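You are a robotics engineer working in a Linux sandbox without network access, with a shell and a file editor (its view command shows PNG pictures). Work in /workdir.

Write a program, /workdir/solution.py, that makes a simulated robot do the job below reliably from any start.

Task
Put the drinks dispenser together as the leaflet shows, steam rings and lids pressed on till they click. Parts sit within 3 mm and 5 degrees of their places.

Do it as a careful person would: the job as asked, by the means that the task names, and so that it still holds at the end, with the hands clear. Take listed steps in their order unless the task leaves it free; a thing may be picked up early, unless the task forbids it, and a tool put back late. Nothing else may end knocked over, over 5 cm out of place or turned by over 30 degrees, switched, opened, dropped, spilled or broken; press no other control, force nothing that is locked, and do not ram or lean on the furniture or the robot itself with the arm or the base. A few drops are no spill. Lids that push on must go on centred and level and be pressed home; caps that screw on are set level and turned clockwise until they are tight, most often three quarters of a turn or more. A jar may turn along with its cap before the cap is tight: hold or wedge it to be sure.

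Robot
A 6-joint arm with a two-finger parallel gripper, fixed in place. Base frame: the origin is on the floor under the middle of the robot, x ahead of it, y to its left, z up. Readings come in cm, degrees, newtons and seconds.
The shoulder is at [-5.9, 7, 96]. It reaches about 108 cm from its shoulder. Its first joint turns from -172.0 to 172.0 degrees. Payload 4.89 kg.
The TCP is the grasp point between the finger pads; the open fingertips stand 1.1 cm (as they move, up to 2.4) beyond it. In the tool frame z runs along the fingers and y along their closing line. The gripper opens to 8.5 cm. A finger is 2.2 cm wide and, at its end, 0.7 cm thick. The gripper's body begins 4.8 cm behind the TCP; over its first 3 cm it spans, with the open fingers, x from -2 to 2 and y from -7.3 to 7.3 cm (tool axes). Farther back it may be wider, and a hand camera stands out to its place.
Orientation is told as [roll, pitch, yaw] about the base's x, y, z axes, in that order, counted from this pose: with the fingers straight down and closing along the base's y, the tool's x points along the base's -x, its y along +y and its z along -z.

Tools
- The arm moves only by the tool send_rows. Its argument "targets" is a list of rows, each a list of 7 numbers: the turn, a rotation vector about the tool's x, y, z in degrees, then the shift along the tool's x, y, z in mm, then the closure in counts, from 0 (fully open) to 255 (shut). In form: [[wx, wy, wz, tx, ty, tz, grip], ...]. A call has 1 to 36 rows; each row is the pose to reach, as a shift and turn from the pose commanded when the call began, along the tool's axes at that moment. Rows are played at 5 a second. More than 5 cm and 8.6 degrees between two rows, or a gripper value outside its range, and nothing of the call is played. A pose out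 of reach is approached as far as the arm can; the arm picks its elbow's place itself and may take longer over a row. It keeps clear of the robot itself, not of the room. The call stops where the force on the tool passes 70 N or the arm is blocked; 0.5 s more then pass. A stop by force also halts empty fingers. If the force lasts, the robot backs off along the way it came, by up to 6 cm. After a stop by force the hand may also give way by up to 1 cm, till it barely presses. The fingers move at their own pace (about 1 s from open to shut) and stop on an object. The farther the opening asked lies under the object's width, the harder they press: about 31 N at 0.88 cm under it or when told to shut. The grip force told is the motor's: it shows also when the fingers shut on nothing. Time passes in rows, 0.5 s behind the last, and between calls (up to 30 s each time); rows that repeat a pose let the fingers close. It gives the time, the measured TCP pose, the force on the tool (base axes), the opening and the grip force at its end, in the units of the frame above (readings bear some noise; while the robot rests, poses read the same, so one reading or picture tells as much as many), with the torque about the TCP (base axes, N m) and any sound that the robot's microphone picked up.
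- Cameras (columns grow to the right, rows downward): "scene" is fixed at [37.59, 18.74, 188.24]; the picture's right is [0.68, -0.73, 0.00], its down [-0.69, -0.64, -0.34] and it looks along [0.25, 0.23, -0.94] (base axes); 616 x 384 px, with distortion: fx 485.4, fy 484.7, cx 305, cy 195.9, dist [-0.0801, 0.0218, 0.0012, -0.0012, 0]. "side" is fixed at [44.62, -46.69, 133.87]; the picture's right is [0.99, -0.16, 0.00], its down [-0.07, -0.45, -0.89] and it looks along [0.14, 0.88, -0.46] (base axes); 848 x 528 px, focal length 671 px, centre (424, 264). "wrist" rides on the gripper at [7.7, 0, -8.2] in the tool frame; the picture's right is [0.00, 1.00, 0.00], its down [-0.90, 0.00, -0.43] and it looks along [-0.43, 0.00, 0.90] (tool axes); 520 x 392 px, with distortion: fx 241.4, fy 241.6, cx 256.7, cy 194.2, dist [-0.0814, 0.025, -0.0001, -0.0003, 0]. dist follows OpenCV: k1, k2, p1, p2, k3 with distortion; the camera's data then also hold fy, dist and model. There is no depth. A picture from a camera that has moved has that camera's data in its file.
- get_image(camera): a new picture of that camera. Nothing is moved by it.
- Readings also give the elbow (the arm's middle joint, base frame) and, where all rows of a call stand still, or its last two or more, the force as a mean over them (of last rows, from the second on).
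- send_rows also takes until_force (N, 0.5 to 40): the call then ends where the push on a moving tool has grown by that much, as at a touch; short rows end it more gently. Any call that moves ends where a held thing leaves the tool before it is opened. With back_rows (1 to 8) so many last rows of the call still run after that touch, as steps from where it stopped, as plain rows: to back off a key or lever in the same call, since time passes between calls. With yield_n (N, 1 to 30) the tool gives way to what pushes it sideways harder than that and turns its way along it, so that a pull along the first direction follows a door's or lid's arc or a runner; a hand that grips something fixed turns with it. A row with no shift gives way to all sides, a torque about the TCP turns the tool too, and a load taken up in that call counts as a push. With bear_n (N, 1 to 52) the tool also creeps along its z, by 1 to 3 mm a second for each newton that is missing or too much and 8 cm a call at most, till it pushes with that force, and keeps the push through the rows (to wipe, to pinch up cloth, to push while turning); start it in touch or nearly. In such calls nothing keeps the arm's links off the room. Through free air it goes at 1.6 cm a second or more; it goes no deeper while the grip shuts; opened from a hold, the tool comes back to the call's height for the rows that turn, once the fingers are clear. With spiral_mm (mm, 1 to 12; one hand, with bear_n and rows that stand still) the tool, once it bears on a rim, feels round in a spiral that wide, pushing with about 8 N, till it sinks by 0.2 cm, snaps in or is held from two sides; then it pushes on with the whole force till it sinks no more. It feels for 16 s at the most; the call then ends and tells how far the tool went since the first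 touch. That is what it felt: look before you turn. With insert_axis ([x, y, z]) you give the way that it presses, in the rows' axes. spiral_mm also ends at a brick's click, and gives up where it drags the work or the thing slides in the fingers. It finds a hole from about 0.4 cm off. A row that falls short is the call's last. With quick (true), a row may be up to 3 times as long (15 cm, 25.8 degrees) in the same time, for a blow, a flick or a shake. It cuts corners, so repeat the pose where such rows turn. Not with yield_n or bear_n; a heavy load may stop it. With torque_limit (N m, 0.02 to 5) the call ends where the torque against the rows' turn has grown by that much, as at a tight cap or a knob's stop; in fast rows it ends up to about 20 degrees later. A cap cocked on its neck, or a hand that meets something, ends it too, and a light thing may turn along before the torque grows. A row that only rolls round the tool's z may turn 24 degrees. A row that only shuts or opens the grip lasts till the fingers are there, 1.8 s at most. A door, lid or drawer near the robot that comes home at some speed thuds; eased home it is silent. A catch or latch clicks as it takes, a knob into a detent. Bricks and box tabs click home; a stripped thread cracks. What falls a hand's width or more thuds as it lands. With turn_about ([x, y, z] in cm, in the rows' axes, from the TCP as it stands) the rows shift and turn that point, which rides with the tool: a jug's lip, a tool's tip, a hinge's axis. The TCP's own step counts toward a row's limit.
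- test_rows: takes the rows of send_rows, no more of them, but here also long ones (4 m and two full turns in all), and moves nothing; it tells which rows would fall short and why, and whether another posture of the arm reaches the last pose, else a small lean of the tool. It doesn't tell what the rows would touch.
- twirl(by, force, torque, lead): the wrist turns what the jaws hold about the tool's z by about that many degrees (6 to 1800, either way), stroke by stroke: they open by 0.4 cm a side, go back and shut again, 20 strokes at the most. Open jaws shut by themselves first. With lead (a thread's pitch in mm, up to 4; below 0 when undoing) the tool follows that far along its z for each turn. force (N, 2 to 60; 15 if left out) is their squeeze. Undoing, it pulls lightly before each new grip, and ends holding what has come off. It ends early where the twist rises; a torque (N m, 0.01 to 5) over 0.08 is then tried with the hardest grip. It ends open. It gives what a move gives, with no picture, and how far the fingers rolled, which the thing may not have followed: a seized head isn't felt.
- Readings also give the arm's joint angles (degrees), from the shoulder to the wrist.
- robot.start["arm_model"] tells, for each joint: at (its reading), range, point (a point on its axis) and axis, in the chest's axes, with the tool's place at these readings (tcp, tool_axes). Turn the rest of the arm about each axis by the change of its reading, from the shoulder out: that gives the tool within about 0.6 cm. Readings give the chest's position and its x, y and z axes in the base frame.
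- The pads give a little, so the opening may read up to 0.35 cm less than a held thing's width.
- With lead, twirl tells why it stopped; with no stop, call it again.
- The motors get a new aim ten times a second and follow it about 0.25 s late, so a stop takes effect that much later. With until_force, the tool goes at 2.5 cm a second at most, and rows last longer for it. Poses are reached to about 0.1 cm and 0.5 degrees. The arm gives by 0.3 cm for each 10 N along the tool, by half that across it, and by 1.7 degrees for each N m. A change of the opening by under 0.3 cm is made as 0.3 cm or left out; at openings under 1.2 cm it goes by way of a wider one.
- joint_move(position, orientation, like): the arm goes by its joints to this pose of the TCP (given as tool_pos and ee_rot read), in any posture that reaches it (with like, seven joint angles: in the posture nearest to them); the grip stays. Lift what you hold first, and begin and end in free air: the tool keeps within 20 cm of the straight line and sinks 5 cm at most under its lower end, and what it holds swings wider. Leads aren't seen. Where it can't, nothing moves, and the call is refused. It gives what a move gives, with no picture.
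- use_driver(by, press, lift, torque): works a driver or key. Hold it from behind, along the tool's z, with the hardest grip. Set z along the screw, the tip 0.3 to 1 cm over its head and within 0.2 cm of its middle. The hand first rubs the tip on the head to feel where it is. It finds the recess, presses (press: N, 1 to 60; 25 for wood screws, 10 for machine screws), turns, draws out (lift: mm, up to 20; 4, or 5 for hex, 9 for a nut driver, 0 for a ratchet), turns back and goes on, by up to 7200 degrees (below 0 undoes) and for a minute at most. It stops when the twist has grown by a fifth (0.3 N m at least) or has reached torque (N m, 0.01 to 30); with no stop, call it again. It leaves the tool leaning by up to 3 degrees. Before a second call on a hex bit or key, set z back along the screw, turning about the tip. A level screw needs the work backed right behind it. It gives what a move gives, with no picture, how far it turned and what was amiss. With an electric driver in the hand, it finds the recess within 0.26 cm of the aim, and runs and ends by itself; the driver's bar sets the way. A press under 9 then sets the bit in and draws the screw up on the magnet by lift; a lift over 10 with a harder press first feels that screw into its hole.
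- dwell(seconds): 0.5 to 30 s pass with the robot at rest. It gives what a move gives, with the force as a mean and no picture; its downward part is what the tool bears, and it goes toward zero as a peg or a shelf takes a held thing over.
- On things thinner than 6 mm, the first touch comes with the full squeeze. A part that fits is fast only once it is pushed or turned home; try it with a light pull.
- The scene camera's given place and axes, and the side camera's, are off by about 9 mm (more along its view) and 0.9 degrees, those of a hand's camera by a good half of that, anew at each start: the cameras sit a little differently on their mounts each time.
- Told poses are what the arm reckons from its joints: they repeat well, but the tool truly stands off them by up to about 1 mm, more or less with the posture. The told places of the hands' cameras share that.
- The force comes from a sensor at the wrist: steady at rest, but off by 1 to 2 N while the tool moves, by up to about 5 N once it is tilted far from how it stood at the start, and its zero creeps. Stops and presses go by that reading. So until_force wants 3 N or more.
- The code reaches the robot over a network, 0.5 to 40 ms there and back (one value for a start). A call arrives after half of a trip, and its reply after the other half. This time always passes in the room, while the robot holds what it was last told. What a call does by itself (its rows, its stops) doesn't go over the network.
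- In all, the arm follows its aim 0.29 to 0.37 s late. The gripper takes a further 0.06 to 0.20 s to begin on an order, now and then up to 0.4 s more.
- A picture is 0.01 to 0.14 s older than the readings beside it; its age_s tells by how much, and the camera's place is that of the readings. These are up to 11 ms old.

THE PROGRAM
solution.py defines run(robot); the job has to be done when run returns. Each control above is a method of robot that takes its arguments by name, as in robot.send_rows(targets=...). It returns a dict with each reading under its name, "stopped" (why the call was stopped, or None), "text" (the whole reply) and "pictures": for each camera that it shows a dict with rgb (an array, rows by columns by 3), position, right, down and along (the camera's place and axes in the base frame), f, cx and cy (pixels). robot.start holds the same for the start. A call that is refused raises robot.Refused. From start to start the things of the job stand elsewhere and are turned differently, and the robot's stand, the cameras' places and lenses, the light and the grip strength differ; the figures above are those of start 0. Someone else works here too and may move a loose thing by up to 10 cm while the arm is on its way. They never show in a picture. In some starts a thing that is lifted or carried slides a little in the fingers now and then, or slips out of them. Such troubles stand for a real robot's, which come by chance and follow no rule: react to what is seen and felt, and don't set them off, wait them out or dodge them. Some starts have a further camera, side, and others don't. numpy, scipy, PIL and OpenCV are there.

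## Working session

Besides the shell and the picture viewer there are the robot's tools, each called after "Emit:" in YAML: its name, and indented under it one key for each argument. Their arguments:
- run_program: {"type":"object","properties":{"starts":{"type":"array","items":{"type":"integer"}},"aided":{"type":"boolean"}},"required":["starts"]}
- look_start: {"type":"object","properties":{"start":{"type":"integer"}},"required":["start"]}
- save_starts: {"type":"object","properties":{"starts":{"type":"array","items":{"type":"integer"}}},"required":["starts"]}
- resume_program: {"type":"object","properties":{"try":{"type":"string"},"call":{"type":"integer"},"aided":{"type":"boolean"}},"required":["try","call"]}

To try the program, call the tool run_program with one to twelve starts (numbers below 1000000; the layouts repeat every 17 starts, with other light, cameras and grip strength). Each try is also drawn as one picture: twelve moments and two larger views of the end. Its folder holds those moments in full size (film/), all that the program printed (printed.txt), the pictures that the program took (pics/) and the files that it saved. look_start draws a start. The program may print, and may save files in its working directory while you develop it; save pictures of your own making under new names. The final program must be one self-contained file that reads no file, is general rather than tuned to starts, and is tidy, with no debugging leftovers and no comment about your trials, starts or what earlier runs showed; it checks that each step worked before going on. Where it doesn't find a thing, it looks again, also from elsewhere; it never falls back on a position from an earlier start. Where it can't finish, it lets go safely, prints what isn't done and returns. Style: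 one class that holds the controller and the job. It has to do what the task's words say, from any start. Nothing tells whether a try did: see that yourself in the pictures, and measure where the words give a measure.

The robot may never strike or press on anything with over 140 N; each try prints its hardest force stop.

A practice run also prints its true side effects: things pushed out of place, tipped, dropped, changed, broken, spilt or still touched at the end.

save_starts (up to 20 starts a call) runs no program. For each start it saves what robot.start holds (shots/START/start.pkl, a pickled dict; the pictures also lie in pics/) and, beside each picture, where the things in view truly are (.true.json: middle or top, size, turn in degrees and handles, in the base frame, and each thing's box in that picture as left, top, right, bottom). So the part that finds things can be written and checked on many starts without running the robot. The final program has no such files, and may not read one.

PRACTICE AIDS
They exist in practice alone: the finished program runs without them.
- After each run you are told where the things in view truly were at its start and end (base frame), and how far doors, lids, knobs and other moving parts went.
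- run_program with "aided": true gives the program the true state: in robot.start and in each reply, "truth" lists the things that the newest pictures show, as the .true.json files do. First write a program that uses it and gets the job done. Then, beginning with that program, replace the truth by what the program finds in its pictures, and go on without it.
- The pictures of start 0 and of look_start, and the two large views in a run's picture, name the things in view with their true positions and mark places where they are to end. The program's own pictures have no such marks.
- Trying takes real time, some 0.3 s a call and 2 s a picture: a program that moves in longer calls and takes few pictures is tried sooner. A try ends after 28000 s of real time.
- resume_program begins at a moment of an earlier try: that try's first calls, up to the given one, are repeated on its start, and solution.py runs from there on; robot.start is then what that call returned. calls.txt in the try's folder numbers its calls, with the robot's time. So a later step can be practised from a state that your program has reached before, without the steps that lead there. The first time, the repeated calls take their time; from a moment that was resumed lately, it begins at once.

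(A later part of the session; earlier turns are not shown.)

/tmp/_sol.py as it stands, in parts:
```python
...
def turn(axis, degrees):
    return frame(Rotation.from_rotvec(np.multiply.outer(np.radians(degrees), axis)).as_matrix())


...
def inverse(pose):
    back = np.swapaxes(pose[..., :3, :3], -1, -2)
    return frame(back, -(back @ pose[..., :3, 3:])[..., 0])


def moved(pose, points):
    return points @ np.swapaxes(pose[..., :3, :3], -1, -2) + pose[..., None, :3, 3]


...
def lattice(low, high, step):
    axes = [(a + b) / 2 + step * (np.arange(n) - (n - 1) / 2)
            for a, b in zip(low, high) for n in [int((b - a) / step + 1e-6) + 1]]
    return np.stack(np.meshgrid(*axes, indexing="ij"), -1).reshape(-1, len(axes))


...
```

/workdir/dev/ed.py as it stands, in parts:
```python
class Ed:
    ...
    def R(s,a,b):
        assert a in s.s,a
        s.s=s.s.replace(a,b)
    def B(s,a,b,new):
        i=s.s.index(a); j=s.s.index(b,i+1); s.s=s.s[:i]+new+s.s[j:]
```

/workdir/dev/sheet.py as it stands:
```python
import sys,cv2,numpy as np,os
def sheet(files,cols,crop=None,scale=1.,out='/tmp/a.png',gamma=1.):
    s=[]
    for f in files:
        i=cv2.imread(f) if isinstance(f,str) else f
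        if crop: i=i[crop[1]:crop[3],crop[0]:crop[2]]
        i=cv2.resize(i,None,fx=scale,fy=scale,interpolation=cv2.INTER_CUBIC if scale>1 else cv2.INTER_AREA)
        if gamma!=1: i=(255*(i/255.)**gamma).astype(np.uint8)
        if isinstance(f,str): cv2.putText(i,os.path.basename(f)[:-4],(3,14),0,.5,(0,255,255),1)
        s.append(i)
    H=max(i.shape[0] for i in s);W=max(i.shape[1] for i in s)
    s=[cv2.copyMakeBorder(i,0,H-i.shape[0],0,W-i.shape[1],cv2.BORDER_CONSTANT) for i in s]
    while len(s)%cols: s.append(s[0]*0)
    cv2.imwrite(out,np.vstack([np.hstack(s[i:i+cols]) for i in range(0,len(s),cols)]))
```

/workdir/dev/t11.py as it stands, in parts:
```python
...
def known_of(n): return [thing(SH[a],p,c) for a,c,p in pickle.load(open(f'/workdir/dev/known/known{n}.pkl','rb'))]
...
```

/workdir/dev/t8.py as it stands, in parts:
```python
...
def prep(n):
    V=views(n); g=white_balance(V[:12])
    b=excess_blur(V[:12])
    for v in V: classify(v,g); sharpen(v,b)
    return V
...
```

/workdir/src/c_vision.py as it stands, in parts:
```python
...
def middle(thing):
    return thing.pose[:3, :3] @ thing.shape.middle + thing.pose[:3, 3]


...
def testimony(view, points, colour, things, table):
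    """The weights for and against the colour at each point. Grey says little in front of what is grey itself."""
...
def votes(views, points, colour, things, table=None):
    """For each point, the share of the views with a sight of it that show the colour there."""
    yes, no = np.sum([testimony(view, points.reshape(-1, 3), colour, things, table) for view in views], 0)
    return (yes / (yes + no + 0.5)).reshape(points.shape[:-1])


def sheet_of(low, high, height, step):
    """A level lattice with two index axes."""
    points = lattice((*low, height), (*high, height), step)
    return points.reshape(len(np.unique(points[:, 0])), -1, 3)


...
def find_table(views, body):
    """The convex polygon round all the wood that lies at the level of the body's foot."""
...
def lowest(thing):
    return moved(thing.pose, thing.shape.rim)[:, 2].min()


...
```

```bash
cd /workdir; sed -n 1,290p src/e_job.py
```

```text
# ---------------------------------------------------------------- the controller and the job

SQUEEZE = 0.9
TOUCH, PRESS = 5, 34
CONFIRMED = 0.42
WANTED = ([(CANISTER, colour, 1) for colour in FLAVOURS[::-1]] + [(LID, colour, 1) for colour in FLAVOURS[::-1]]
          + [(RING, "blue", 3), (NOZZLE, "red", 3), (PAN, "grey", 1), (GRID, "grey", 1), (FUNNEL, "white", 3),
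             (STIRRER, "white", 3)])


def paced(path):
    """The rows for a fine path: as long as rows may be, easing in and out."""
    far, swing = gaps(path)
    travel = np.concatenate([[0], np.cumsum(np.maximum(far / 4.6, swing / 7.8))])
    ramp = np.arange(1, int(travel[-1] + 3.6))
    speeds = np.minimum(1, 0.4 * np.minimum(ramp, ramp[::-1]))
    stops = np.interp(np.cumsum(speeds) / speeds.sum() * travel[-1], travel, np.arange(len(path)))
    return [blend(path[i], path[i + 1], [stop - i])[0] for stop in stops for i in [min(int(stop), len(path) - 2)]]


def misfit(part, home):
    """How far the part is from its home pose: in cm, and in degrees that matter for its shape."""
    off = inverse(home) @ part.pose
    swing = angle_between(off[:3, 2], Z)
    if not part.shape.round:
        swing = max(swing, angle_between(off[:3, 0], part.shape.spins[:, :3, 0]).min())
    return norm(moved(off, part.shape.middle[None])[0] - part.shape.middle), swing


class Assembler:
    """Drives the arm, keeps a model of the table up to date and works through the leaflet.

    A step that goes amiss raises RuntimeError; the hand is then freed and the step is begun again.
    """

    def __init__(self, robot):
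        self.robot = robot
        shoulder = np.add(robot.start["chest position"], robot.start["arm_model"]["point"][0])
        self.room = SimpleNamespace(shoulder=shoulder, table=SimpleNamespace(level=-np.inf), body=None, fixed=[], loose=[])
        self.correction, self.gains, self.blur = np.eye(4), None, None
        self.opening = FULL_OPENING
        self.held = None
        self.seated, self.barred = [], []
        self.note(robot.start)
        self.aim = self.pose

    @property
    def things(self):
        return self.room.fixed + self.room.loose

    def covers(self, *left_out):
        """The things that may hide others."""
        return [thing for thing in without(self.things, *left_out) if thing.shape is not BOARD]

    # ------------------------------------------------------------ moving

    def note(self, reply):
        turned = Rotation.from_euler("xyz", reply["ee_rot"], degrees=True).as_matrix()
        self.reply, self.pose, self.width = reply, frame(turned @ FINGERS_DOWN, reply["tool_pos"]), reply["gripper_width"]

    def play(self, poses, **options):
        """Sends tool poses as rows. Tells whether all of them were played."""
        closure, played = float(np.clip(255 * (1 - self.opening / FULL_OPENING), 0, 255)), True
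        while played and len(poses):
            steps = untwist(inverse(self.aim) @ np.array(poses[:36]))
            count = 1 + int(np.cumprod(np.degrees(norm(np.diff(steps[:, 3:], axis=0))) < 8.5).sum())
            rows = [[*np.degrees(step[3:]).tolist(), *(10 * step[:3]).tolist(), closure] for step in steps[:count]]
            self.note(self.robot.send_rows(targets=rows, **options))
            played = not (self.reply["stopped"] or "out of reach" in self.reply["text"] or "bear_n" in options)
            self.aim, poses = poses[count - 1] if played else self.pose, poses[count:]
            if self.held and (self.width < self.opening + 0.3 or "left the tool" in self.reply["text"]):
                part, self.held = self.held, None
                part.pose, part.flat, part.match = self.pose @ part.in_hand, False, 0
                raise RuntimeError("the part slipped out")
        return played

    def set_opening(self, opening):
        opening = min(opening, FULL_OPENING)
        if opening != self.opening:
            self.opening = opening
            self.play([self.aim] * 2)

    def steady(self):
        """Takes out what is left between the arm's aim and its pose."""
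        far, swing = gaps(np.array([self.pose, self.aim]))
        if far[0] > 0.05 or swing[0] > 0.25:
            target, self.aim = self.aim, self.pose
            self.play([target] * 2)

    def slide(self, *poses, step=1.2):
        """Goes straight through the poses."""
        return self.play(line(self.aim, *poses, step=step)[1:])

    def feel(self, *poses, step=0.45):
        """Goes straight through the poses and stops at a touch. Gives how far short of the last one it ended."""
        self.play(line(self.aim, *poses, step=step)[1:], until_force=TOUCH)
        return norm(poses[-1][:3, 3] - self.pose[:3, 3])

    def travel(self, target, opening=None):
        """Goes by a free way to a pose in free air, and arrives with this opening."""
        if opening is not None:
            self.set_opening(min(opening, self.opening))
        load = moved(self.held.in_hand, some(self.held.shape.rim, 150)) if self.held else ()
        legs = route(self.room, self.aim, target, self.width, without(self.things, self.held), load)
        if legs is None:
            raise RuntimeError("no free way")
        rows = [self.aim, *(pose for leg in legs for pose in paced(leg)), target, target]
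        if not self.play(rows[1:]) or norm(self.pose[:3, 3] - target[:3, 3]) > 0.5:
            passed = np.argmin([norm(pose[:3, 3] - self.pose[:3, 3]) for pose in rows])
            self.slide(*rows[max(passed - 3, 0):max(passed, 1)][::-1])
            raise RuntimeError("stopped on the way")
        if opening is not None:
            self.set_opening(opening)

    # ------------------------------------------------------------ looking

    def picture(self):
        return self.robot.get_image(camera="wrist")["pictures"]["wrist"], self.width

    def develop(self, pictures):
        views = [make_view(picture, width, self.correction) for picture, width in pictures]
        if self.gains is None:
            self.gains, self.blur = white_balance(views), excess_blur(views)
        for view in views:
            classify(view, self.gains)
            sharpen(view, self.blur)
        return views

    def snap(self):
        return self.develop([self.picture()])

    def pictures_from(self, poses):
        pictures = []
        for pose in poses:
            with suppress(RuntimeError):
                self.travel(pose, None if self.held else FULL_OPENING)
                pictures.append(self.picture())
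        return pictures

    def pictures_of(self, place, away, count):
        return self.pictures_from(viewpoints(self.room, self.aim, place, away, count, self.things))

    def watched_place(self):
        """Where the scene camera looks, a little under the shoulder's height."""
        scene = self.robot.start["pictures"]["scene"]
        eye, along = np.array(scene["position"]), np.array(scene["along"])
        return eye + along * (self.room.shoulder[2] - 20 - eye[2]) / along[2]

    def survey(self, turn_number):
        """Pictures from two arcs over the table; each turn takes them from other places."""
        ahead = self.watched_place() - self.room.shoulder
        yaws = np.degrees(np.arctan2(ahead[1], ahead[0])) + np.linspace(-40, 40, 6) * (1, 1.2, 0.8)[turn_number % 3]
        poses = np.array([shift(self.room.shoulder + 11 * Z) @ turn(Z, yaw) @ shift(reach * X) @ turn(Z, roll) @ frame(FINGERS_DOWN)
                          for reach, arc in ((62, yaws), (82, yaws[::-1])) for yaw in arc
                          for roll in [(0, 70, -70)[turn_number % 3]]])
        return self.pictures_from(poses[reachable(posture(poses, self.room.shoulder))])

    def search_table(self, shape, colour, views, count):
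        table = self.room.table
        return search(shape, colour, views, self.covers(), table, table.low, table.high, count)

    def take_stock(self):
        """Finds the body, sets the hand's camera right on it, and then finds all else."""
        room, pictures, centre = self.room, [], self.watched_place()
        for turn_number in range(3):
            pictures += self.survey(turn_number)
            views = self.develop(pictures)
            body = find_body(views, centre - (65, 65, 0), centre + (65, 65, 25))
            if body and body.match > 0.4:
                break
        else:
            return False
        room.body, room.fixed, room.table = body, [body], find_table(views, body)
        room.fixed += self.search_table(LEAFLET, "paper", views, 1)
        close = self.pictures_of(body.pose[:3, 3] + 13 * Z, 26, 7)
        for views in (close, close + pictures, close + pictures):
            views = self.develop(views)
            fitted, self.correction = calibrate(body, views, self.correction)
            body.pose = fitted.pose
        room.fixed, room.table = [body], find_table(views, body)
        room.fixed += self.search_table(LEAFLET, "paper", views, 1)
        room.table.boards = self.search_table(BOARD, "board", views, 2)
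        for turn_number in (1, 2, 3):
            for shape, colour, count in WANTED:
                count -= len(self.loose_parts(shape, colour))
                room.loose += self.search_table(shape, colour, views, count) if count else []
            if turn_number == 3 or len(room.loose) == sum(count for _, _, count in WANTED):
                break
            views += self.develop(self.survey(turn_number))
        room.fixed += room.table.boards + find_holders(views, room.table.boards, self.covers())
        patches = moved(body.pose, np.array([lattice((x - 1, SEAT_Y - 1, TOP_Z), (x + 1, SEAT_Y + 1, TOP_Z), 1) for x in LANES]))
        shares = {colour: votes(views, patches, colour, []).mean(1) for colour in FLAVOURS}
        self.flavours = max(permutations(FLAVOURS), key=lambda order: sum(shares[c][i] for i, c in enumerate(order)))
        return True

    def loose_parts(self, shape, colour):
        return [part for part in self.room.loose if part.shape is shape and part.colour == colour]

    def refit(self, thing, views):
        """The thing as it shows in the views, near where it was thought to be."""
        others, reaches = self.covers(thing), (8, 6, 4, 3, 2, 1.5, 1.5)
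        others += [put(board, shift(-0.25 * Z) @ board.pose) for board in self.room.table.boards]
        if thing.flat:
            seen = judge(fit(thing, views, others, springs((1, 1, 0.005, 0.03, 0.03, 10)), reaches), views, others)
            if len(views) == 1 or seen.match > SURE + 0.1:
                return seen
        if len(views) == 1:
            return judge(fit(thing, views, others, springs((0.3, 0.3, 0.08, 3, 3, 8)), reaches), views, others)
        free = fit(thing, views, others, springs((1, 1, 0.5, 8, 8, 15)), reaches)
        free = settle(free, views, others, self.room.table)
        return max(free, seen, key=lambda t: t.match) if thing.flat else free

    def place_body(self, pose):
        change = pose @ inverse(self.room.body.pose)
        for thing in [self.room.body] + self.seated:
            thing.pose = change @ thing.pose

    def refit_body(self, views):
        """Brings the body, and what is seated on it, up to date. Gives it as seen."""
        body, others = self.room.body, self.covers(self.room.body)
        seen = judge(fit(body, views, others, springs((0.1, 0.1, 0.03, 0.03, 0.03, 0.3)), (4, 3, 2, 1.5, 1.5)), views, others)
        if seen.match < SURE:
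            wide = fit(body, views, others, springs((2, 2, 0.03, 0.03, 0.03, 6)), (20, 14, 10, 7, 5, 3, 2, 1.5, 1.5))
            seen = better(seen, judge(wide, views, others))
        if seen.match > CONFIRMED:
            self.place_body(seen.pose)
        return seen

    def locate_body(self):
        """Looks at the body from a safe distance, and searches round its place if it isn't there."""
        body = self.room.body
        views = self.develop(self.pictures_of(middle(body) + 5 * Z, 34, 2))
        if not views or self.refit_body(views).match < CONFIRMED:
            views += self.develop(self.pictures_of(middle(body) + 5 * Z, 42, 5))
            found = views and find_body(views, middle(body) + (-30, -30, 5), middle(body) + (30, 30, 10))
            if found and found.match > CONFIRMED:
                self.place_body(shift((body.pose[2, 3] - found.pose[2, 3]) * Z) @ found.pose)
                self.refit_body(views)

    def adopt(self, thing, seen):
        thing.pose, thing.flat, thing.match = seen.pose, seen.flat, seen.match

    def locate(self, part):
        """Brings the part and its neighbours up to date; where it isn't found, looks ever farther afield."""
        room, place = self.room, middle(part)
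        views = self.develop(self.pictures_of(place, 17 + 0.8 * part.shape.radius, 2))
        if not views:
            raise RuntimeError("no sight of the part")
        for other in without(room.loose, part):
            if norm(middle(other) - place) < part.shape.radius + other.shape.radius + 6:
                seen = self.refit(other, views)
                if seen.match > CONFIRMED + 0.08:
                    self.adopt(other, seen)
        seen, others = self.refit(part, views), self.covers(part)
        level = support(room.table, place[None])[0] if lowest(part) < room.table.level + 1.8 else lowest(part)
        if seen.match < SURE + 0.08:
            seen = max(seen, recognise(part.shape, part.colour, views, others, room.table, place, level), key=lambda t: t.evidence)
        if seen.match < CONFIRMED:
            views += self.develop(self.pictures_of(place, 30, 4))
            seen = max([self.refit(part, views)] + search(part.shape, part.colour, views, others, room.table,
                                                          place[:2] - 18, place[:2] + 18, 1), key=lambda t: t.match)
        if seen.match < CONFIRMED - 0.07:
            room.loose = without(room.loose, part)
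            raise RuntimeError("part not found")
        self.adopt(part, seen)
        return views

    # ------------------------------------------------------------ handling

    def grasp(self, part, move):
        """Closes the fingers on the part, after a last look at it."""
        self.travel(backing(part.pose @ move.grip)[-1], move.width + PICK_PLAY)
        self.steady()
        if part is self.room.body:
            self.refit_body(self.snap())
        else:
            seen, part.match = self.refit(part, self.snap()), 0
            if seen.match < CONFIRMED - 0.05 or norm(middle(seen) - middle(part)) > 0.6:
                raise RuntimeError("the part isn't where it was")
            part.pose = seen.pose
        way = backing(part.pose @ move.grip)
        if self.feel(way[-1] @ shift(0, 0, 0.5), way[0]) < 0.25:
            self.steady()
            self.set_opening(max(move.width - SQUEEZE, 0))
            if -0.45 < self.width - move.width < 0.3:
                self.held, part.in_hand, part.taken = part, inverse(move.grip), (part.pose, move.grip)
                return
        self.barred.append(way[0])
```

```bash
cd /workdir; sed -n 290,540p src/e_job.py; cat dev/trace.py dev/t8.py dev/all8.sh dev/par.sh dev/p1.py
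```

```text
        self.barred.append(way[0])
        self.let_go(move.width + PICK_PLAY)
        raise RuntimeError("no hold on the part")

    def let_go(self, opening):
        """Opens the fingers and draws the hand back."""
        if self.held:
            self.held.pose, self.held = self.pose @ self.held.in_hand, None
        self.set_opening(opening)
        self.play([*line(self.aim, back := backing(self.aim)[-1], step=1.2)[1:], back])

    def sight_hold(self):
        """Measures in one picture how the held part sits in the fingers and where the body is. Gives that view."""
        self.steady()
        part, views, axes = self.held, self.snap(), self.pose[:3, :3]
        part.pose = self.pose @ part.in_hand
        seen = judge(fit(part, views, [], springs((0.08, 0.03, 0.04, 0.2, 0.4, 0.3), axes), (4, 3, 2, 1.5, 1.5)), views, [])
        if seen.match < SURE + 0.1:
            pivot = self.pose @ shift(0, 0, fingertip(self.width) - 0.6)
            starts = [shift(-drop * Z) @ pivot @ turn(Y, swing) @ inverse(pivot) @ part.pose
                      for drop in (0, 0.5) for swing in (0, -11, 11, -24, 24)]
            slid = [fit(put(part, start), views, [], springs((0.5, 0.03, 0.5, 0.3, 8, 0.5), axes), (14, 10, 7, 5, 3, 2, 1.5, 1.5))
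                    for start in starts]
            seen = better(seen, max((judge(thing, views, []) for thing in slid), key=lambda thing: thing.match))
        if seen.match > LIKELY:
            part.pose, part.in_hand = seen.pose, inverse(self.pose) @ seen.pose
        if self.refit_body(views).evidence < -1:
            raise RuntimeError("the body isn't where it was")
        return views

    def can_follow(self, way):
        """Whether the hand can go along these tool poses, with what it holds, and touch nothing."""
        poses = np.concatenate([line(*way, step=1.0), backing(way[-1])])
        return (np.isfinite(awkwardness(self.room, poses).max())
                and clearance(self.room, poses, self.width, without(self.things, self.held)).min() > -0.1)

    def set_down(self, way):
        """Lowers the held part by touch along tool poses, and lets it go."""
        if self.feel(way[-2]) < 0.3:
            self.feel(shift(-0.12 * Z) @ way[-1], step=0.15)
        self.let_go(self.width + PICK_PLAY)

    def park(self, way):
        """Sets the held part down at the end of its way."""
        part = self.held
        self.travel(way[0] @ inverse(part.in_hand))
        self.sight_hold()
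        if not self.can_follow(way @ inverse(part.in_hand)):
            raise RuntimeError("the part has turned in the fingers")
        self.set_down(way @ inverse(part.in_hand))
        part.pose, part.flat = way[-1], True

    def insert(self, step, spin):
        """Leads the held part home. Tells whether it got there."""
        part, body = self.held, self.room.body
        self.travel(body.pose @ step.way[0] @ spin @ inverse(part.in_hand))
        for _ in range(3):
            views = self.sight_hold()
            way = body.pose @ self.seat_offset(step, views) @ step.way @ spin @ inverse(part.in_hand)
            if not self.can_follow(way):
                break
            if self.lead_in(step, way):
                return True
            self.slide(shift(max(way[1, 2, 3] - self.aim[2, 3], 0) * Z) @ self.aim, step=0.6)
            self.feel(way[0])
        return False

    def seat_offset(self, step, views):
        """How the seated part that takes this one has used its play, in the body's frame."""
        body = self.room.body
        for base in self.seated:
            if base.shape is BASES.get(step.shape.name) and norm(base.step.home[:2, 3] - step.home[:2, 3]) < 1:
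                others = self.covers(base)
                seen = fit(base, views, others, springs((0.08, 0.08, 0.02, 0.1, 0.1, 1)), (4, 3, 2, 1.5, 1.5))
                if judge(seen, views, others).match > LIKELY:
                    base.pose = seen.pose
                off = inverse(body.pose) @ base.pose
                yaw = 0 if base.shape.round else heading(off)
                return shift(*off[:2, 3], 0) @ turn(Z, yaw) @ shift(*-step.home[:2, 3], 0)
        return np.eye(4)

    def lead_in(self, step, way):
        """Follows the tool's way by touch, feels round where the part catches, and presses those parts that click."""
        if self.feel(way[0], way[1]) > 0.3:
            return False
        self.steady()
        if step.shape is PAN:
            for aside in (0, 0.17, -0.17, 0.34, -0.34):
                above, down, home = shift(aside * self.room.body.pose[:3, 0]) @ way[1:]
                if self.feel(above, down, step=0.15) < 0.25:
                    return self.feel(home, step=0.15) < 0.2
                self.slide(above)
            return False
        short = self.feel(shift(-0.1 * Z) @ way[-1], step=0.25 if step.shape is STIRRER else 0.15)
        if step.shape is GRID or short < 0.25 and not step.press:
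            return short < 0.45
        down = (-Z @ self.pose[:3, :3]).tolist()
        self.play([self.aim] * 5, bear_n=PRESS if step.press else 8, spiral_mm=3, insert_axis=down)
        if step.press:
            return "click" in self.reply["text"]
        return self.feel(shift(*self.pose[:2, 3] - way[-1][:2, 3], -0.1) @ way[-1], step=0.15) < 0.25

    def push_grid(self, grid, home):
        """Slides the grid back along the pan with the fingertips, until its ribs drop in."""
        off = inverse(home) @ grid.pose
        way = home @ frame(place=[(0, 0, 0), (0, off[1, 3] - 1.2, 0)])
        costs = grip_costs(self.room, GRID_PUSH, way, 0, self.room.fixed, without(self.room.loose, grid))
        if costs.min() > 20:
            raise RuntimeError("no room to push the grid")
        end, start = way @ GRID_PUSH.grips.reshape(-1, 4, 4)[costs.argmin()]
        self.travel(backing(start)[-1], GRID_PUSH.widths[0])
        self.steady()
        if self.feel(start) < 0.3:
            self.feel(end, step=0.15)
            self.slide(start)
        self.slide(backing(start)[-1])
        grid.pose, grid.flat = home, True

    def fetch(self, part, way=None):
        """Picks the part up for its way, after putting aside what blocks that. Gives the move that it was taken for."""
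        if part.match < SURE or not part.flat or tilt(part) > 3 or part.shape in (PAN, GRID):
            self.locate(part)
        move = choose_move(self.room, part, way, self.barred)
        if move is None:
            part.match = 0
            raise RuntimeError("no grip on the part")
        if move.blockers and way is not None:
            self.park(self.fetch(move.blockers[0]).way)
            return self.fetch(part, way)
        self.grasp(part, move)
        self.slide(shift(4 * Z) @ self.aim, step=0.8)
        return move

    def free_hand(self):
        """Sets down whatever is held: on a free place if there is a way to one, else where it was taken from."""
        part = self.held
        if part:
            single = SimpleNamespace(grips=(part.shape.spins @ inverse(part.in_hand))[None], widths=np.array([self.width]))
            others = without(self.things, part)
            places = parking_places(self.room, part.shape, others, part.shape.rests)
            costs = np.array([grip_costs(self.room, single, rising(place), PICK_PLAY, others, [])[0] for place in places])
            way = rising(part.taken[0] @ part.taken[1])
            if np.isfinite(costs.min(initial=np.inf)):
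                place, spin = np.unravel_index(costs.argmin(), costs.shape)
                way = rising(places[place] @ single.grips[0, spin])
            self.travel(way[0])
            self.set_down(way)
            part.flat = False

    # ------------------------------------------------------------ the job

    def bring_body_in_reach(self, steps):
        """Drags the body nearer where the arm couldn't work on it as it stands."""
        body = self.room.body
        move = body_move(self.room, steps)
        if move is None:
            return True
        for blocker in move.blockers:
            self.park(self.fetch(blocker).way)
        self.grasp(body, move)
        start, end = move.way @ move.grip
        self.slide(shift(0.3 * Z) @ self.aim, shift(0.3 * Z) @ end, step=0.6)
        self.slide(end, step=0.1)
        self.let_go(move.width + PICK_PLAY)
        self.locate_body()
        return False

    def next_part(self, step):
        """The part that is to go in next: one that has been begun with, else the nearest. Searches if none is known."""
        parts = self.loose_parts(step.shape, step.colour)
        for turn_number in range(0 if parts else 3):
            parts = self.search_table(step.shape, step.colour, self.develop(self.survey(turn_number)), 1)
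            self.room.loose += parts
            if parts:
                break
        home = (self.room.body.pose @ step.home)[:3, 3]
        return min(parts, key=lambda part: norm(middle(part) - home) - 100 * (getattr(part, "step", None) is step), default=None)

    def is_home(self, part, step):
        far, swing = misfit(part, self.room.body.pose @ step.home)
        return far < 0.25 and swing < 4

    def work_on(self, step):
        """One move toward the end of a step. Tells whether the step is done."""
        self.free_hand()
        room, part = self.room, self.next_part(step)
        if part is None:
            raise RuntimeError("part not found")
        part.step = step
        move = self.fetch(part, room.body.pose @ step.way)
        if not move.final:
            self.park(move.way)
            return False
        if not self.insert(step, move.spin):
            raise RuntimeError("the part didn't go in")
        self.let_go(move.width + RELEASE_PLAY)
        if step.shape is GRID:
            self.push_grid(part, room.body.pose @ step.home)
        part.pose, part.flat = room.body.pose @ step.home @ move.spin, False
        views = self.snap()
        self.refit_body(views)
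        seen = self.refit(part, views)
        if seen.match < LIKELY or not self.is_home(seen, step):
            self.refit_body(self.locate(part))
            if not self.is_home(part, step):
                return False
        else:
            self.adopt(part, seen)
        room.loose, room.fixed, self.seated = without(room.loose, part), room.fixed + [part], self.seated + [part]
        return True

    def persist(self, work, tries):
        """Repeats the work until it is done."""
        for _ in range(tries):
            try:
                if work():
                    return True
            except (RuntimeError, self.robot.Refused):
                for remedy in (self.locate_body, self.free_hand):
                    with suppress(RuntimeError, self.robot.Refused):
                        remedy()
        return False

    def assemble(self):
        """Does the job. Gives the names of what isn't done."""
        if not self.take_stock():
            return ["everything: the dispenser's body wasn't found"]
        steps = leaflet_steps(self.flavours)
        self.persist(partial(self.bring_body_in_reach, steps), 4)
        for number, step in enumerate(steps):
            if not self.persist(partial(self.work_on, step), 10):
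                return [f"{left.colour} {left.shape.name}" for left in steps[number:]]
        return []

    def finish(self):
        """Leaves the hand empty, open and well above the work."""
        with suppress(RuntimeError, self.robot.Refused):
            self.free_hand()
            q = posture(self.pose, self.room.shoulder)
            self.travel(arm_frames(np.array([q[0], 50, 38, 0, np.pi / 2, q[5]]), self.room.shoulder)[0], FULL_OPENING)


def run(robot):
    assembler = Assembler(robot)
    left = assembler.assemble()
    assembler.finish()
    print("Not done: " + ", ".join(left) if left else "The dispenser is assembled.")


# ---- development tracing
import json, os, pickle, time, traceback
np.set_printoptions(precision=2, suppress=True, linewidth=200)
CFG = json.load(open('/workdir/dev/cfg.json'))
_S = SimpleNamespace(calls=0, pics=0, job=None, truth=[], n=0, t0=time.time(), notes=[])
_SH = {s.name: s for s in (BODY, PAN, GRID, NOZZLE, FUNNEL, RING, CANISTER, STIRRER, LID, LEAFLET, BOARD, HOLDER)}
def log(*a):
    with open('log.txt', 'a') as f: print(f"{_S.job.reply['t']:6.1f} c{_S.calls}", *a, file=f)
def pp(T): return np.r_[T[:3, 3], Rotation.from_matrix(T[:3, :3]).as_euler('xyz', degrees=True)].round(2)
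def nm(t): return t.shape.name.split()[-1]
def err(t):
    c = [np.array(x['centre']) - middle(t) for x in _S.truth if nm(t) in x['name']]
    c = min(c, key=norm, default=None)
    return '' if c is None or norm(c) > 2.5 else f'true{c}'
def show(tag, views, things):
    os.makedirs('dbg', exist_ok=True)
    for view in views[:2]:
        _S.n += 1; im = cv2.resize(np.uint8(255 * (view.rgb[:, :, ::-1] / 255) ** .75), None, fx=2, fy=2, interpolation=cv2.INTER_CUBIC)
        for t, c in zip(things, [(255, 0, 255), (0, 255, 255), (0, 255, 0)]):
            e = outline(t.shape, moved(inverse(t.pose), view.pose[None, :3, 3])[0]); P = moved(t.pose, e[:, 0]); u = project(view, P)
            k = pick(view.clear, u) & ~hidden(view, P, [t] + [o for o in _S.job.covers() if o.shape is not t.shape or norm(middle(o) - middle(t)) > 2])
            for p in 2 * u[k] + .5: cv2.circle(im, tuple((p * 16).astype(int).tolist()), 14, c, -1, cv2.LINE_AA, 4)
        cv2.imwrite(f'dbg/{_S.n:03}_{tag}.jpg', im)
    return f'#{_S.n}'
def keep(tag, views, things, **more):
    if CFG.get('keep'):
        with open('views.pkl', 'ab') as f: pickle.dump(dict(tag=tag, n=_S.n, views=[v.source for v in views], correction=_S.job.correction, gains=_S.job.gains, blur=_S.job.blur, things=[(t.shape.name, t.colour, t.pose) for t in things], room=[(t.shape.name, t.colour, t.pose) for t in _S.job.things], truth=_S.truth, **more), f)
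class Spy:
    def __init__(s, robot): s.r, s.start, s.Refused = robot, robot.start, robot.Refused
    def get_image(s, **k):
        _S.calls += 1; r = s.r.get_image(**k); _S.truth = r.get('truth', []); _S.truth = _S.truth.get('things', []) if isinstance(_S.truth, dict) else _S.truth; return r
    def send_rows(s, **k):
        _S.calls += 1
        try: r = s.r.send_rows(**k)
        except s.Refused as e: log('REFUSED', e); raise
        extra = [l for l in r['text'].split('\n') if l.split(':')[0] not in ('t', 'tool_pos', 'ee_rot', 'ft_force', 'moment', 'gripper_width', 'gripper_force', 'joint angles', 'elbow', 'chest position', 'chest axes', 'truth', "joints allow a turn about the tool's z of") and l.strip()]
        if extra and (r['stopped'] or any(w in ' '.join(extra) for w in ('sound', 'reach', 'click', 'thud')) or 'bear_n' in k): log('   >', {a: b for a, b in k.items() if a in ('until_force', 'bear_n')}, ' | '.join(extra).replace('the force on the tool changed by as much as was asked', 'touch').split('; the commanded')[0][:330], np.array(r['ft_force']))
        return r
def wrap(name):
    def deco(f):
        old = getattr(Assembler, name); setattr(Assembler, name, lambda self, *a, **k: f(self, partial(old, self), *a, **k))
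    return deco
_make_view = make_view
def make_view(p, w, c):
    v = _make_view(p, w, c); v.source = (p, w); return v
@wrap('refit')
def _(j, old, t, views):
    r = old(t, views); (log if t is getattr(_S, 'part', None) or r.match < .45 or len(views) == 1 else lambda *a: 0)(' refit', nm(t), len(views), f'm{r.match:.2f}', 'flat' if r.flat else f'tilt{tilt(r):.0f}', middle(r) - middle(t), err(r), show('refit_' + nm(t), views, [r]) if len(views) == 1 or r.match < .5 and t is getattr(_S, 'part', None) else ''); keep('refit', views, [r]); return r
@wrap('locate')
def _(j, old, t):
    _S.part = t; r = old(t); log(' located', nm(t), f'm{t.match:.2f}', middle(t), f'tilt{tilt(t):.0f}', err(t)); return r
@wrap('refit_body')
def _(j, old, views):
    a = j.room.body.pose; r = old(views); log(' body', len(views), pp(inverse(a) @ r.pose)[[0, 1, 2, 5]], f'm{r.match:.2f} e{r.evidence:.1f}'); return r
@wrap('sight_hold')
def _(j, old):
    t = j.held; a = t.in_hand; v = old(); m = put(t, t.in_hand); m0 = put(t, a)
    log(' hold', nm(t), f'm{judge(put(t, t.pose), v, []).match:.2f} w{j.width}', middle(m) - middle(m0), np.degrees(untwist(t.in_hand @ inverse(a))[3:]), err(t), show('hold_' + nm(t), v, [t, j.room.body])); keep('hold', v, [t, j.room.body], tool=j.pose, before=a); return v
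@wrap('steady')
def _(j, old):
    a = untwist(inverse(j.aim) @ j.pose); old(); b = untwist(inverse(j.aim) @ j.pose)
    if CFG.get('verbose') or norm(b[:3]) > .08: log(f' steady {norm(a[:3]):.2f}/{np.degrees(norm(a[3:])):.2f} -> {norm(b[:3]):.2f}/{np.degrees(norm(b[3:])):.2f}')
@wrap('can_follow')
def _(j, old, way):
    r = old(way)
    if not r: P = np.concatenate([line(*way, step=1.0), backing(way[-1])]); log(' cannot follow', awkwardness(j.room, P).max(), [(nm(t), round(float(c), 2)) for t in without(j.things, j.held) if (c := clearance(j.room, P, j.width, [t]).min()) < 0])
    return r
@wrap('feel')
def _(j, old, *p, **k):
    r = old(*p, **k)
    if r > .15: log(f' feel short {r:.2f}', p[-1][:3, 3] - j.pose[:3, 3])
    return r
@wrap('lead_in')
def _(j, old, step, way):
    r = old(step, way); log(' lead_in', r, 'tool-way', (j.pose[:3, 3] - way[-1][:3, 3]) @ j.room.body.pose[:3, :3]); return r
@wrap('seat_offset')
def _(j, old, *a):
    r = old(*a); log(' seat', pp(r)[[0, 1, 5]]); return r
@wrap('grasp')
def _(j, old, t, m):
    T = t.pose @ m.grip; log('grasp', nm(t), t.colour, f"final={getattr(m, 'final', 0)} cost{getattr(m, 'cost', 0):.1f} w{m.width} lean{angle_between(T[:3, 2], -Z):.0f} phi{angle_between(m.grip[:3, 2], -Z):.0f} st{stretch(posture(T, j.room.shoulder)):.0f}"); old(t, m); log(' width', j.width)
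@wrap('is_home')
def _(j, old, t, step):
    r = old(t, step); log(' home?', r, pp(inverse(j.room.body.pose @ step.home) @ t.pose)); return r
def pack(j, steps):
    T = j.things; f = lambda t: dict(shape=t.shape.name, colour=t.colour, pose=t.pose, flat=getattr(t, 'flat', False), match=getattr(t, 'match', 0), step=next((i for i, s in enumerate(steps) if s is getattr(t, 'step', None)), None), seated=any(t is s for s in j.seated))
    return dict(fixed=[f(t) for t in j.room.fixed], loose=[f(t) for t in j.room.loose], table=j.room.table, correction=j.correction, gains=j.gains, blur=j.blur, flavours=j.flavours, opening=j.opening, calls=_S.calls, shoulder=j.room.shoulder, scene={k: v for k, v in j.robot.start['pictures']['scene'].items() if k != 'rgb'})
_steps = leaflet_steps
def leaflet_steps(f):
    _S.steps = _steps(f); j = _S.job
    for t in j.things:
        if isinstance(getattr(t, 'step', None), int): t.step = _S.steps[t.step]
    return _S.steps[len(j.seated):CFG.get('stop', 20)] if j.seated else _S.steps
@wrap('take_stock')
def _(j, old):
    if CFG.get('resume'):
        d = pickle.load(open(CFG['resume'], 'rb')); g = lambda x: SimpleNamespace(**{**x, 'shape': _SH[x['shape']]})
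        j.room.fixed, j.room.loose, j.room.table = [g(x) for x in d['fixed']], [g(x) for x in d['loose']], d['table']; j.room.body = j.room.fixed[0]; j.room.table.boards = [t for t in j.room.fixed if t.shape is BOARD]
        j.seated = [t for t in j.room.fixed if t.seated]; j.correction, j.gains, j.flavours, j.opening, _S.calls = d['correction'], d['gains'], d['flavours'], d['opening'], d['calls']; j.blur = d['blur']; return True
    r = old(); log('stock', r, pp(j.correction), *[f'{nm(t)}:{getattr(t, "match", 0):.2f}' + (f't{tilt(t):.0f}' if tilt(t) > 3 else '') for t in j.things]); return r
@wrap('bring_body_in_reach')
def _(j, old, steps):
    if j.seated: return True
    r = old(steps); log('body in reach', r); return r
@wrap('work_on')
def _(j, old, step):
    i = next(i for i, s in enumerate(_S.steps) if s is step)
    if i >= CFG.get('stop', 20): return True
    if not os.path.exists(f'state{i}.pkl'): pickle.dump(pack(j, _S.steps), open(f'state{i}.pkl', 'wb'))
    log(f'== step {i} {step.shape.name} real{time.time() - _S.t0:.0f}'); _S.tries = getattr(_S, 'tries', 0) + 1
    try: r = old(step)
    except RuntimeError as e:
        log('!!', e); _S.notes.append(f'{i}:{e}')
        if len(_S.notes) > CFG.get('errors', 99): raise KeyboardInterrupt
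        raise
    return r
_run = run
def run(robot):
    spy = Spy(robot)
    if CFG.get('resume'):
        d = pickle.load(open(CFG['resume'], 'rb')); spy.start = dict(robot.start); spy.start['arm_model'] = dict(point=[d['shoulder'] - robot.start['chest position']]); spy.start['pictures'] = dict(scene=d['scene'])
    init = Assembler.__init__
    def start(self, r): _S.job = self; init(self, r)
    Assembler.__init__ = start
    try: _run(spy)
    except KeyboardInterrupt: print('ABORT')
    except Exception: print(traceback.format_exc()[-900:])
    print(f"t{_S.job.reply['t']:.0f} real{time.time() - _S.t0:.0f}", '; '.join(_S.notes)[:500])
from t6 import *
def prep(n):
    V=views(n); g=white_balance(V[:12])
    b=excess_blur(V[:12])
    for v in V: classify(v,g); sharpen(v,b)
    return V
ORDER=[(LEAFLET,'paper',1),(BOARD,'board',2),(CANISTER,'green',1),(CANISTER,'orange',1),(CANISTER,'brown',1),(LID,'green',1),(LID,'orange',1),(LID,'brown',1),(RING,'blue',3),(NOZZLE,'red',3),(PAN,'grey',1),(GRID,'grey',1),(FUNNEL,'white',3),(STIRRER,'white',3)]
if __name__=='__main__':
  for n in map(int,sys.argv[1:]):
    V=prep(n); B=thing(BODY,cal[n][0]); z=B.pose[2,3]; t00=time.time(); R=find_table(V,B); known=[B]; TT=true_things(n); line_=''
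    for shape,col,cnt in ORDER:
        t0=time.time(); res=search(shape,col,V,[k for k in known if k.shape is not BOARD],R,R.low,R.high,cnt); R.boards=res if shape is BOARD else R.boards
        def tag(r):
            e=[norm(middle(r)-middle(t)) for t in TT if t.shape is shape]; t=angle_between(r.pose[:3,2],Z)
            if shape is BOARD: e=[min(norm((inverse(r.pose)@x.pose)[:2,3]-o)+abs((heading(inverse(r.pose)@x.pose)+90)%180-90)/5 for x in TT if x.shape is GRID or x.name.startswith('cocoa') for o in np.array([(0,.2),(0,-.2)] if x.shape is GRID else [(0,11.8),(0,-11.8)]))]
            return f'{100*r.match:.0f}'+(f't{t:.0f}' if t>8 and shape is not LEAFLET else '')+('!' if e and shape is not RING and min(e)>.6 else '')
        line_+=f' {shape.name.split()[-1][:3]}:'+','.join(map(tag,res[:cnt]))+' MISSING'*(cnt-len(res))
        for r in res[:cnt]:
            if (r.match<.5 and not (shape in (NOZZLE,PAN) and r.match>.34) or tag(r).endswith('!') or shape is LEAFLET and r.match<.7) and r.views:
                im=np.hstack([draw(v,[r],known,230,margin=40) for v in r.views[:2]]); cv2.putText(im,f'{n} {shape.name} {col} {tag(r)}',(3,14),0,.5,(0,255,255),1); cv2.imwrite(f'/tmp/f_{n:02}_{len(glob.glob(f"/tmp/f_{n:02}_*"))}.png',im)
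        known+=res
    print(n,f'{time.time()-t00:.0f}s',line_,flush=True)
    pickle.dump([(t.shape.name,t.colour,t.pose) for t in known],open(f'/workdir/dev/known/known{n}.pkl','wb'))
rm -f /tmp/f_*.png
export OMP_NUM_THREADS=1 OPENBLAS_NUM_THREADS=1; (python t8.py 1 2 3 4 5 6 7 8 > /tmp/o1 &  python t8.py 9 10 11 12 13 14 15 16 0 > /tmp/o2; wait); cat /tmp/o1 /tmp/o2
python -c "
import glob,cv2
from sheet import sheet
f=sorted(glob.glob('/tmp/f_*.png')); print(len(f)); sheet([cv2.imread(x) for x in f[:24]],4)"
export OMP_NUM_THREADS=1 OPENBLAS_NUM_THREADS=1; (python $1 0 1 2 3 4 5 6 7 8 > /tmp/o1 2>&1 &  python $1 9 10 11 12 13 14 15 16 > /tmp/o2 2>&1; wait); cat /tmp/o1 /tmp/o2
from t11 import *
import os
def W(n):
    f=f'known/room{n}.pkl'; K=known_of(n)
    if not os.path.exists(f): pickle.dump(SimpleNamespace(table=find_table(prep(n),K[0]),shoulder=np.array([6,0,96.])),open(f,'wb'))
    R=pickle.load(open(f,'rb')); R.body=K[0]; R.fixed=[t for t in K if t.shape in (BODY,LEAFLET,BOARD)]; R.loose=without(K,*R.fixed); R.table.boards=[t for t in K if t.shape is BOARD]
    for t in K:
        if t.shape is GRID: t.pose=[x for x in true_things(n) if x.shape is GRID][0].pose
    g=[t for t in K if t.shape is GRID][0]; b=min([t for t in K if t.shape is BOARD],key=lambda t:norm(middle(t)-middle(g))); b.pose=g.pose@shift(0,-.2,-1)
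    H=[thing(HOLDER,b.pose@shift(p),'board') for p in HOLDER_PLACES]; R.fixed+=H; K+=H
    return R,K
def tp(R,T):
    q=posture(T,R.shoulder); return f'l{angle_between(T[:3,2],-Z):.0f}'+(f's{stretch(q):.0f}' if stretch(q)>78 else '')
def do(R,part,way):
    out=''
    for k in range(6):
        m=choose_move(R,part,way); fx,lo=without(R.fixed,part),without(R.loose,part)
        if m is None:
            a=grip_costs(R,part.shape,rising(part.pose),PICK_PLAY,fx,lo).min()
            return out+'FAIL'+('pick' if not np.isfinite(a) else '')
        if m.blockers: out+='['+m.blockers[0].shape.name[:4]+do(R,m.blockers[0],None)+']'; continue
        load=moved(inverse(m.grip),some(part.shape.rim,120))
        r=route(R,rising(part.pose)[0]@m.grip,m.way[0]@m.grip,m.width,fx+lo,load)
        out+=f'{m.cost:.0f}'+(f"({tp(R,part.pose@m.grip)}>{tp(R,m.way[-1]@m.grip)})" if m.cost>6 else '')+('' if r else 'NOROUTE')+('' if m.final else f'P{norm(m.way[-1][:2,3]-(6,0)):.0f};')
        part.pose=m.way[-1]
        if m.final or way is None: return out
    return out+'LOOP'
if __name__=='__main__':
  for n in map(int,sys.argv[1:]):
    R,K=W(n); body=K[0]; t00=time.time(); S=leaflet_steps(FLAVOURS); out=f'work{working_cost(R,body.pose,[S[i] for i in (0,1,11,13)]):.0f}'
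    m=body_move(R,S)
    if m:
        for b in m.blockers: out+='['+b.shape.name[:4]+do(R,b,None)+']'
        out+=f' BODY{pp(inverse(body.pose)@m.way[-1])[[0,1,5]]}{tp(R,body.pose@m.grip)}'; body.pose=m.way[-1]
    for st in S:
        cands=[t for t in R.loose if t.shape is st.shape and t.colour==st.colour]
        if not cands: out+=f' {st.shape.name}:NONE'; continue
        part=cands[0]; o=do(R,part,body.pose@st.way); out+=f' {st.shape.name.split()[-1][:3]}:'+o if len(o)>1 or o>'3' else ''
        R.loose=without(R.loose,part)
        if st.shape is GRID: out+=f'push{grip_costs(R,GRID_PUSH,body.pose@st.home@frame(place=[(0,0,0),(0,-3,0)]),0,R.fixed,R.loose).min():.0f}'
        part.pose=body.pose@st.home; R.fixed.append(part)
    print(n,f'{time.time()-t00:.0f}s',out,flush=True)
```

```bash
cd /workdir/dev; cat ed.py; python - <<'E'
from ed import Ed
with Ed('src/c_vision.py') as e:
    e.B('def support(table, points):','def testimony(','''def doubt(table):
    """By how much the support's height may be off: half a board, while the boards aren't known."""
    return 0 if table.boards else 0.5


def support(table, points):
    """The height of the table or board under each point."""
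    level = np.full(points.shape[:-1], table.level + doubt(table))
    for board in table.boards:
        level += (abs(moved(inverse(board.pose), points)[..., :2]) < BOARD.bounds[1, :2]).all(-1)
    return level


''')
    e.R('''        for yaws, span, gap in ((np.arange(0, 360, 15), play, 1.5 * step), (np.arange(-10, 11, 2), 4 * step, step)):
            turned = turn(Z, yaws) @ tip
            moves = lattice((-span, -span, 0), (span, span, 0), gap)
''','''        for yaws, span, gap, rise in ((np.arange(0, 360, 15), play, 1.5 * step, doubt(table)),
                                      (np.arange(-10, 11, 2), 4 * step, step, 0)):
            turned = turn(Z, yaws) @ tip
            moves = np.concatenate([lattice((-span, -span, z), (span, span, z), gap) for z in {-rise, rise}])
''')
    e.R('''    drop = support(table, middle(flat)[None])[0] - lowest(flat)
''','''    drop = support(table, middle(flat)[None])[0] - lowest(flat)
    drop -= np.sign(drop) * doubt(table)
''')
with Ed('dev/t8.py') as e:
    e.R("(BOARD,'board',2),(CANISTER,'green',1)","(CANISTER,'green',1)")
    e.R("(PAN,'grey',1),(GRID","(PAN,'grey',1),(BOARD,'board',2),(GRID")
E
bash all8.sh
```

```text
class Ed:
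    def __init__(s,p): s.p='/workdir/'+p; s.s=open(s.p).read()
    def __enter__(s): return s
    def __exit__(s,t,*a):
        if t is None: open(s.p,'w').write(s.s)
    def R(s,a,b):
        assert a in s.s,a
        s.s=s.s.replace(a,b)
    def B(s,a,b,new):
        i=s.s.index(a); j=s.s.index(b,i+1); s.s=s.s[:i]+new+s.s[j:]
1 17s  lea:85 can:65 can:63 can:65 lid:64 lid:64 lid:67 rin:72,70,72 noz:62,54t76,52 pan:64 boa:76,50! gri:73 fun:77,77,77 sti:73,69,69
2 19s  lea:81 can:68 can:68 can:68 lid:71 lid:65 lid:71 rin:76,77,78t16 noz:72,69,53 pan:66 boa:85,77 gri:71 fun:81,79,78 sti:78,76,78
3 12s  lea:87 can:73 can:75 can:69 lid:71t13 lid:63 lid:77 rin:81,77,78 noz:69,68,63 pan:71 boa:79,67 gri:72 fun:77,77,74t18 sti:75,75,71
4 16s  lea:83 can:66 can:69 can:70 lid:72t13 lid:67 lid:73 rin:79,77,74 noz:76,60t76,47t76 pan:72 boa:84,82 gri:66 fun:83,82,81 sti:79,79,65t103
5 17s  lea:84 can:66 can:59 can:63 lid:55 lid:62 lid:61 rin:67,67,68 noz:70,57,53t76 pan:64 boa:78,66 gri:63 fun:79,75,73 sti:70,71,68
6 19s  lea:89 can:64 can:52 can:62 lid:60 lid:60 lid:62 rin:68,68,67 noz:68,62t180,61 pan:56 boa:75,63 gri:66 fun:75,75,73 sti:66,64,63
7 18s  lea:70 can:70 can:75 can:72 lid:77 lid:74 lid:78 rin:81,77,77 noz:73,71,59t56 pan:74 boa:86,78 gri:74 fun:83,81,80 sti:81,78,77
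8 18s  lea:91 can:63 can:57 can:65 lid:61t16 lid:64 lid:67 rin:70,68,69 noz:61,61,58 pan:60 boa:66,73 gri:59! fun:74,74,55t72 sti:69,67,63
9 12s  lea:90 can:61 can:67 can:63 lid:65t16 lid:63 lid:71 rin:75,75,70 noz:62,57,56t76 pan:60 boa:79,72 gri:66 fun:78,75,71 sti:73,68,67t16
10 17s  lea:85 can:66 can:61 can:70 lid:70 lid:67 lid:72 rin:78,77,78t22 noz:79,71,67 pan:72 boa:76,80 gri:75 fun:82,81,81 sti:80,81,79
11 17s  lea:90 can:65 can:63 can:66 lid:67 lid:61 lid:69 rin:69,64,63 noz:59,55,55 pan:73 boa:81,65 gri:62 fun:71,72,71 sti:78,75,64
12 13s  lea:81 can:63 can:60 can:63 lid:61 lid:62 lid:61 rin:64,63,62 noz:54,49,43t76 pan:63 boa:79,63 gri:58 fun:73,73,68 sti:71,71,66
13 13s  lea:91 can:69 can:61 can:68 lid:71 lid:65 lid:69t13 rin:78,78,78t18 noz:80,77,75 pan:70 boa:81 MISSING gri:60! fun:75,80,59 sti:79,77,74
14 15s  lea:81 can:61 can:60 can:64 lid:62 lid:64 lid:63t10 rin:66,66,65t17 noz:74,61,56 pan:70 boa:81,62 gri:65 fun:74,73,71 sti:73,65,64
15 12s  lea:89 can:69 can:66 can:71 lid:70 lid:70 lid:75 rin:80,78,78 noz:75,71,67 pan:71 boa:83,79 gri:66 fun:83,82,80 sti:78,79,76
16 15s  lea:92 can:69 can:65 can:69 lid:73t13 lid:60 lid:77 rin:74,73,80 noz:80,75,43t76 pan:74 boa:74,83 gri:74 fun:82,80,79 sti:77,77,74
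0 16s  lea:91 can:70 can:67 can:68 lid:71 lid:73 lid:72 rin:79,78,74 noz:75,69,59 pan:71 boa:85,71 gri:72 fun:80,80,73t24 sti:77,72,68t90
3
```

View /tmp/a.png

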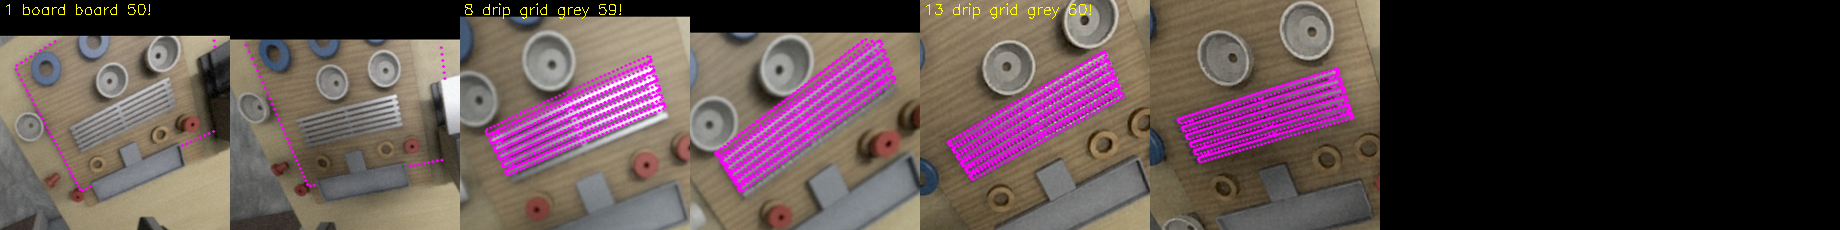

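```bash
cd /workdir/dev; cat t11.py | head -20; cat > t17.py <<'E'
from t11 import *
from sheet import sheet
ims=[]
for n in map(int,sys.argv[1:]):
    V=prep(n); K=known_of(n); R=find_table(V,K[0]); cov=[k for k in K if k.shape not in (BOARD,GRID,FUNNEL,STIRRER)]
    g=sheet_of(R.low,R.high,R.level+1,.4); s=votes(V,g,'board',cov); t=votes(V,g,'table',cov)
    im=np.uint8(255*np.dstack([s*0,t*.5,s])); im=np.ascontiguousarray(im)
    for k in K:
        if k.shape is BOARD:
            for p in moved(k.pose,BOARD.edges[:,0]): q=(p[:2]-g[0,0,:2])/.4; cv2.circle(im,(int(q[1]),int(q[0])),0,(255,255,255),-1)
    ims.append(cv2.resize(im,(450,450),interpolation=cv2.INTER_AREA))
sheet(ims,4)
E
python t17.py 13 1 14 6
```

```text
from t8 import *
SH={s.name:s for s in (BODY,PAN,GRID,NOZZLE,FUNNEL,RING,CANISTER,STIRRER,LID,LEAFLET,BOARD)}
def known_of(n): return [thing(SH[a],p,c) for a,c,p in pickle.load(open(f'/workdir/dev/known/known{n}.pkl','rb'))]
if __name__=='__main__':
  S=defaultdict(list)
  for n in range(17):
    V=views(n); g=white_balance(V[:12]); K=known_of(n)
    for v in V: classify(v,g)
    for t in K:
        if t.shape in (BODY,LEAFLET): continue
        if t.shape is LID and t.colour=='brown':
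            R=find_table(V,K[0]); r=search(LID,'brown orange',V,[k for k in K if k is not t and k.shape in (BODY,CANISTER,LID)],R,74,R.low,R.high,1)[0]; print(n,round(r.match,2),end='; '); t=r
            if r.match<.4: continue
        elif judge(t,V[:12],[k for k in K if k is not t]).match<.38: continue
        for v in V:
            P=moved(t.pose,t.shape.skin); u=project(v,P); k=pick(v.clear,u); k[k]=~hidden(v,P[k],K)
            if k.sum()<20: continue
            m=np.zeros(v.clear.shape,np.uint8)
            for pc in t.shape.pieces: cv2.fillConvexPoly(m,cv2.convexHull(project(v,moved(t.pose,pc)).astype(np.int32)),1)
            k&=pick(cv2.erode(m,np.ones((5,5))),u)>0
```

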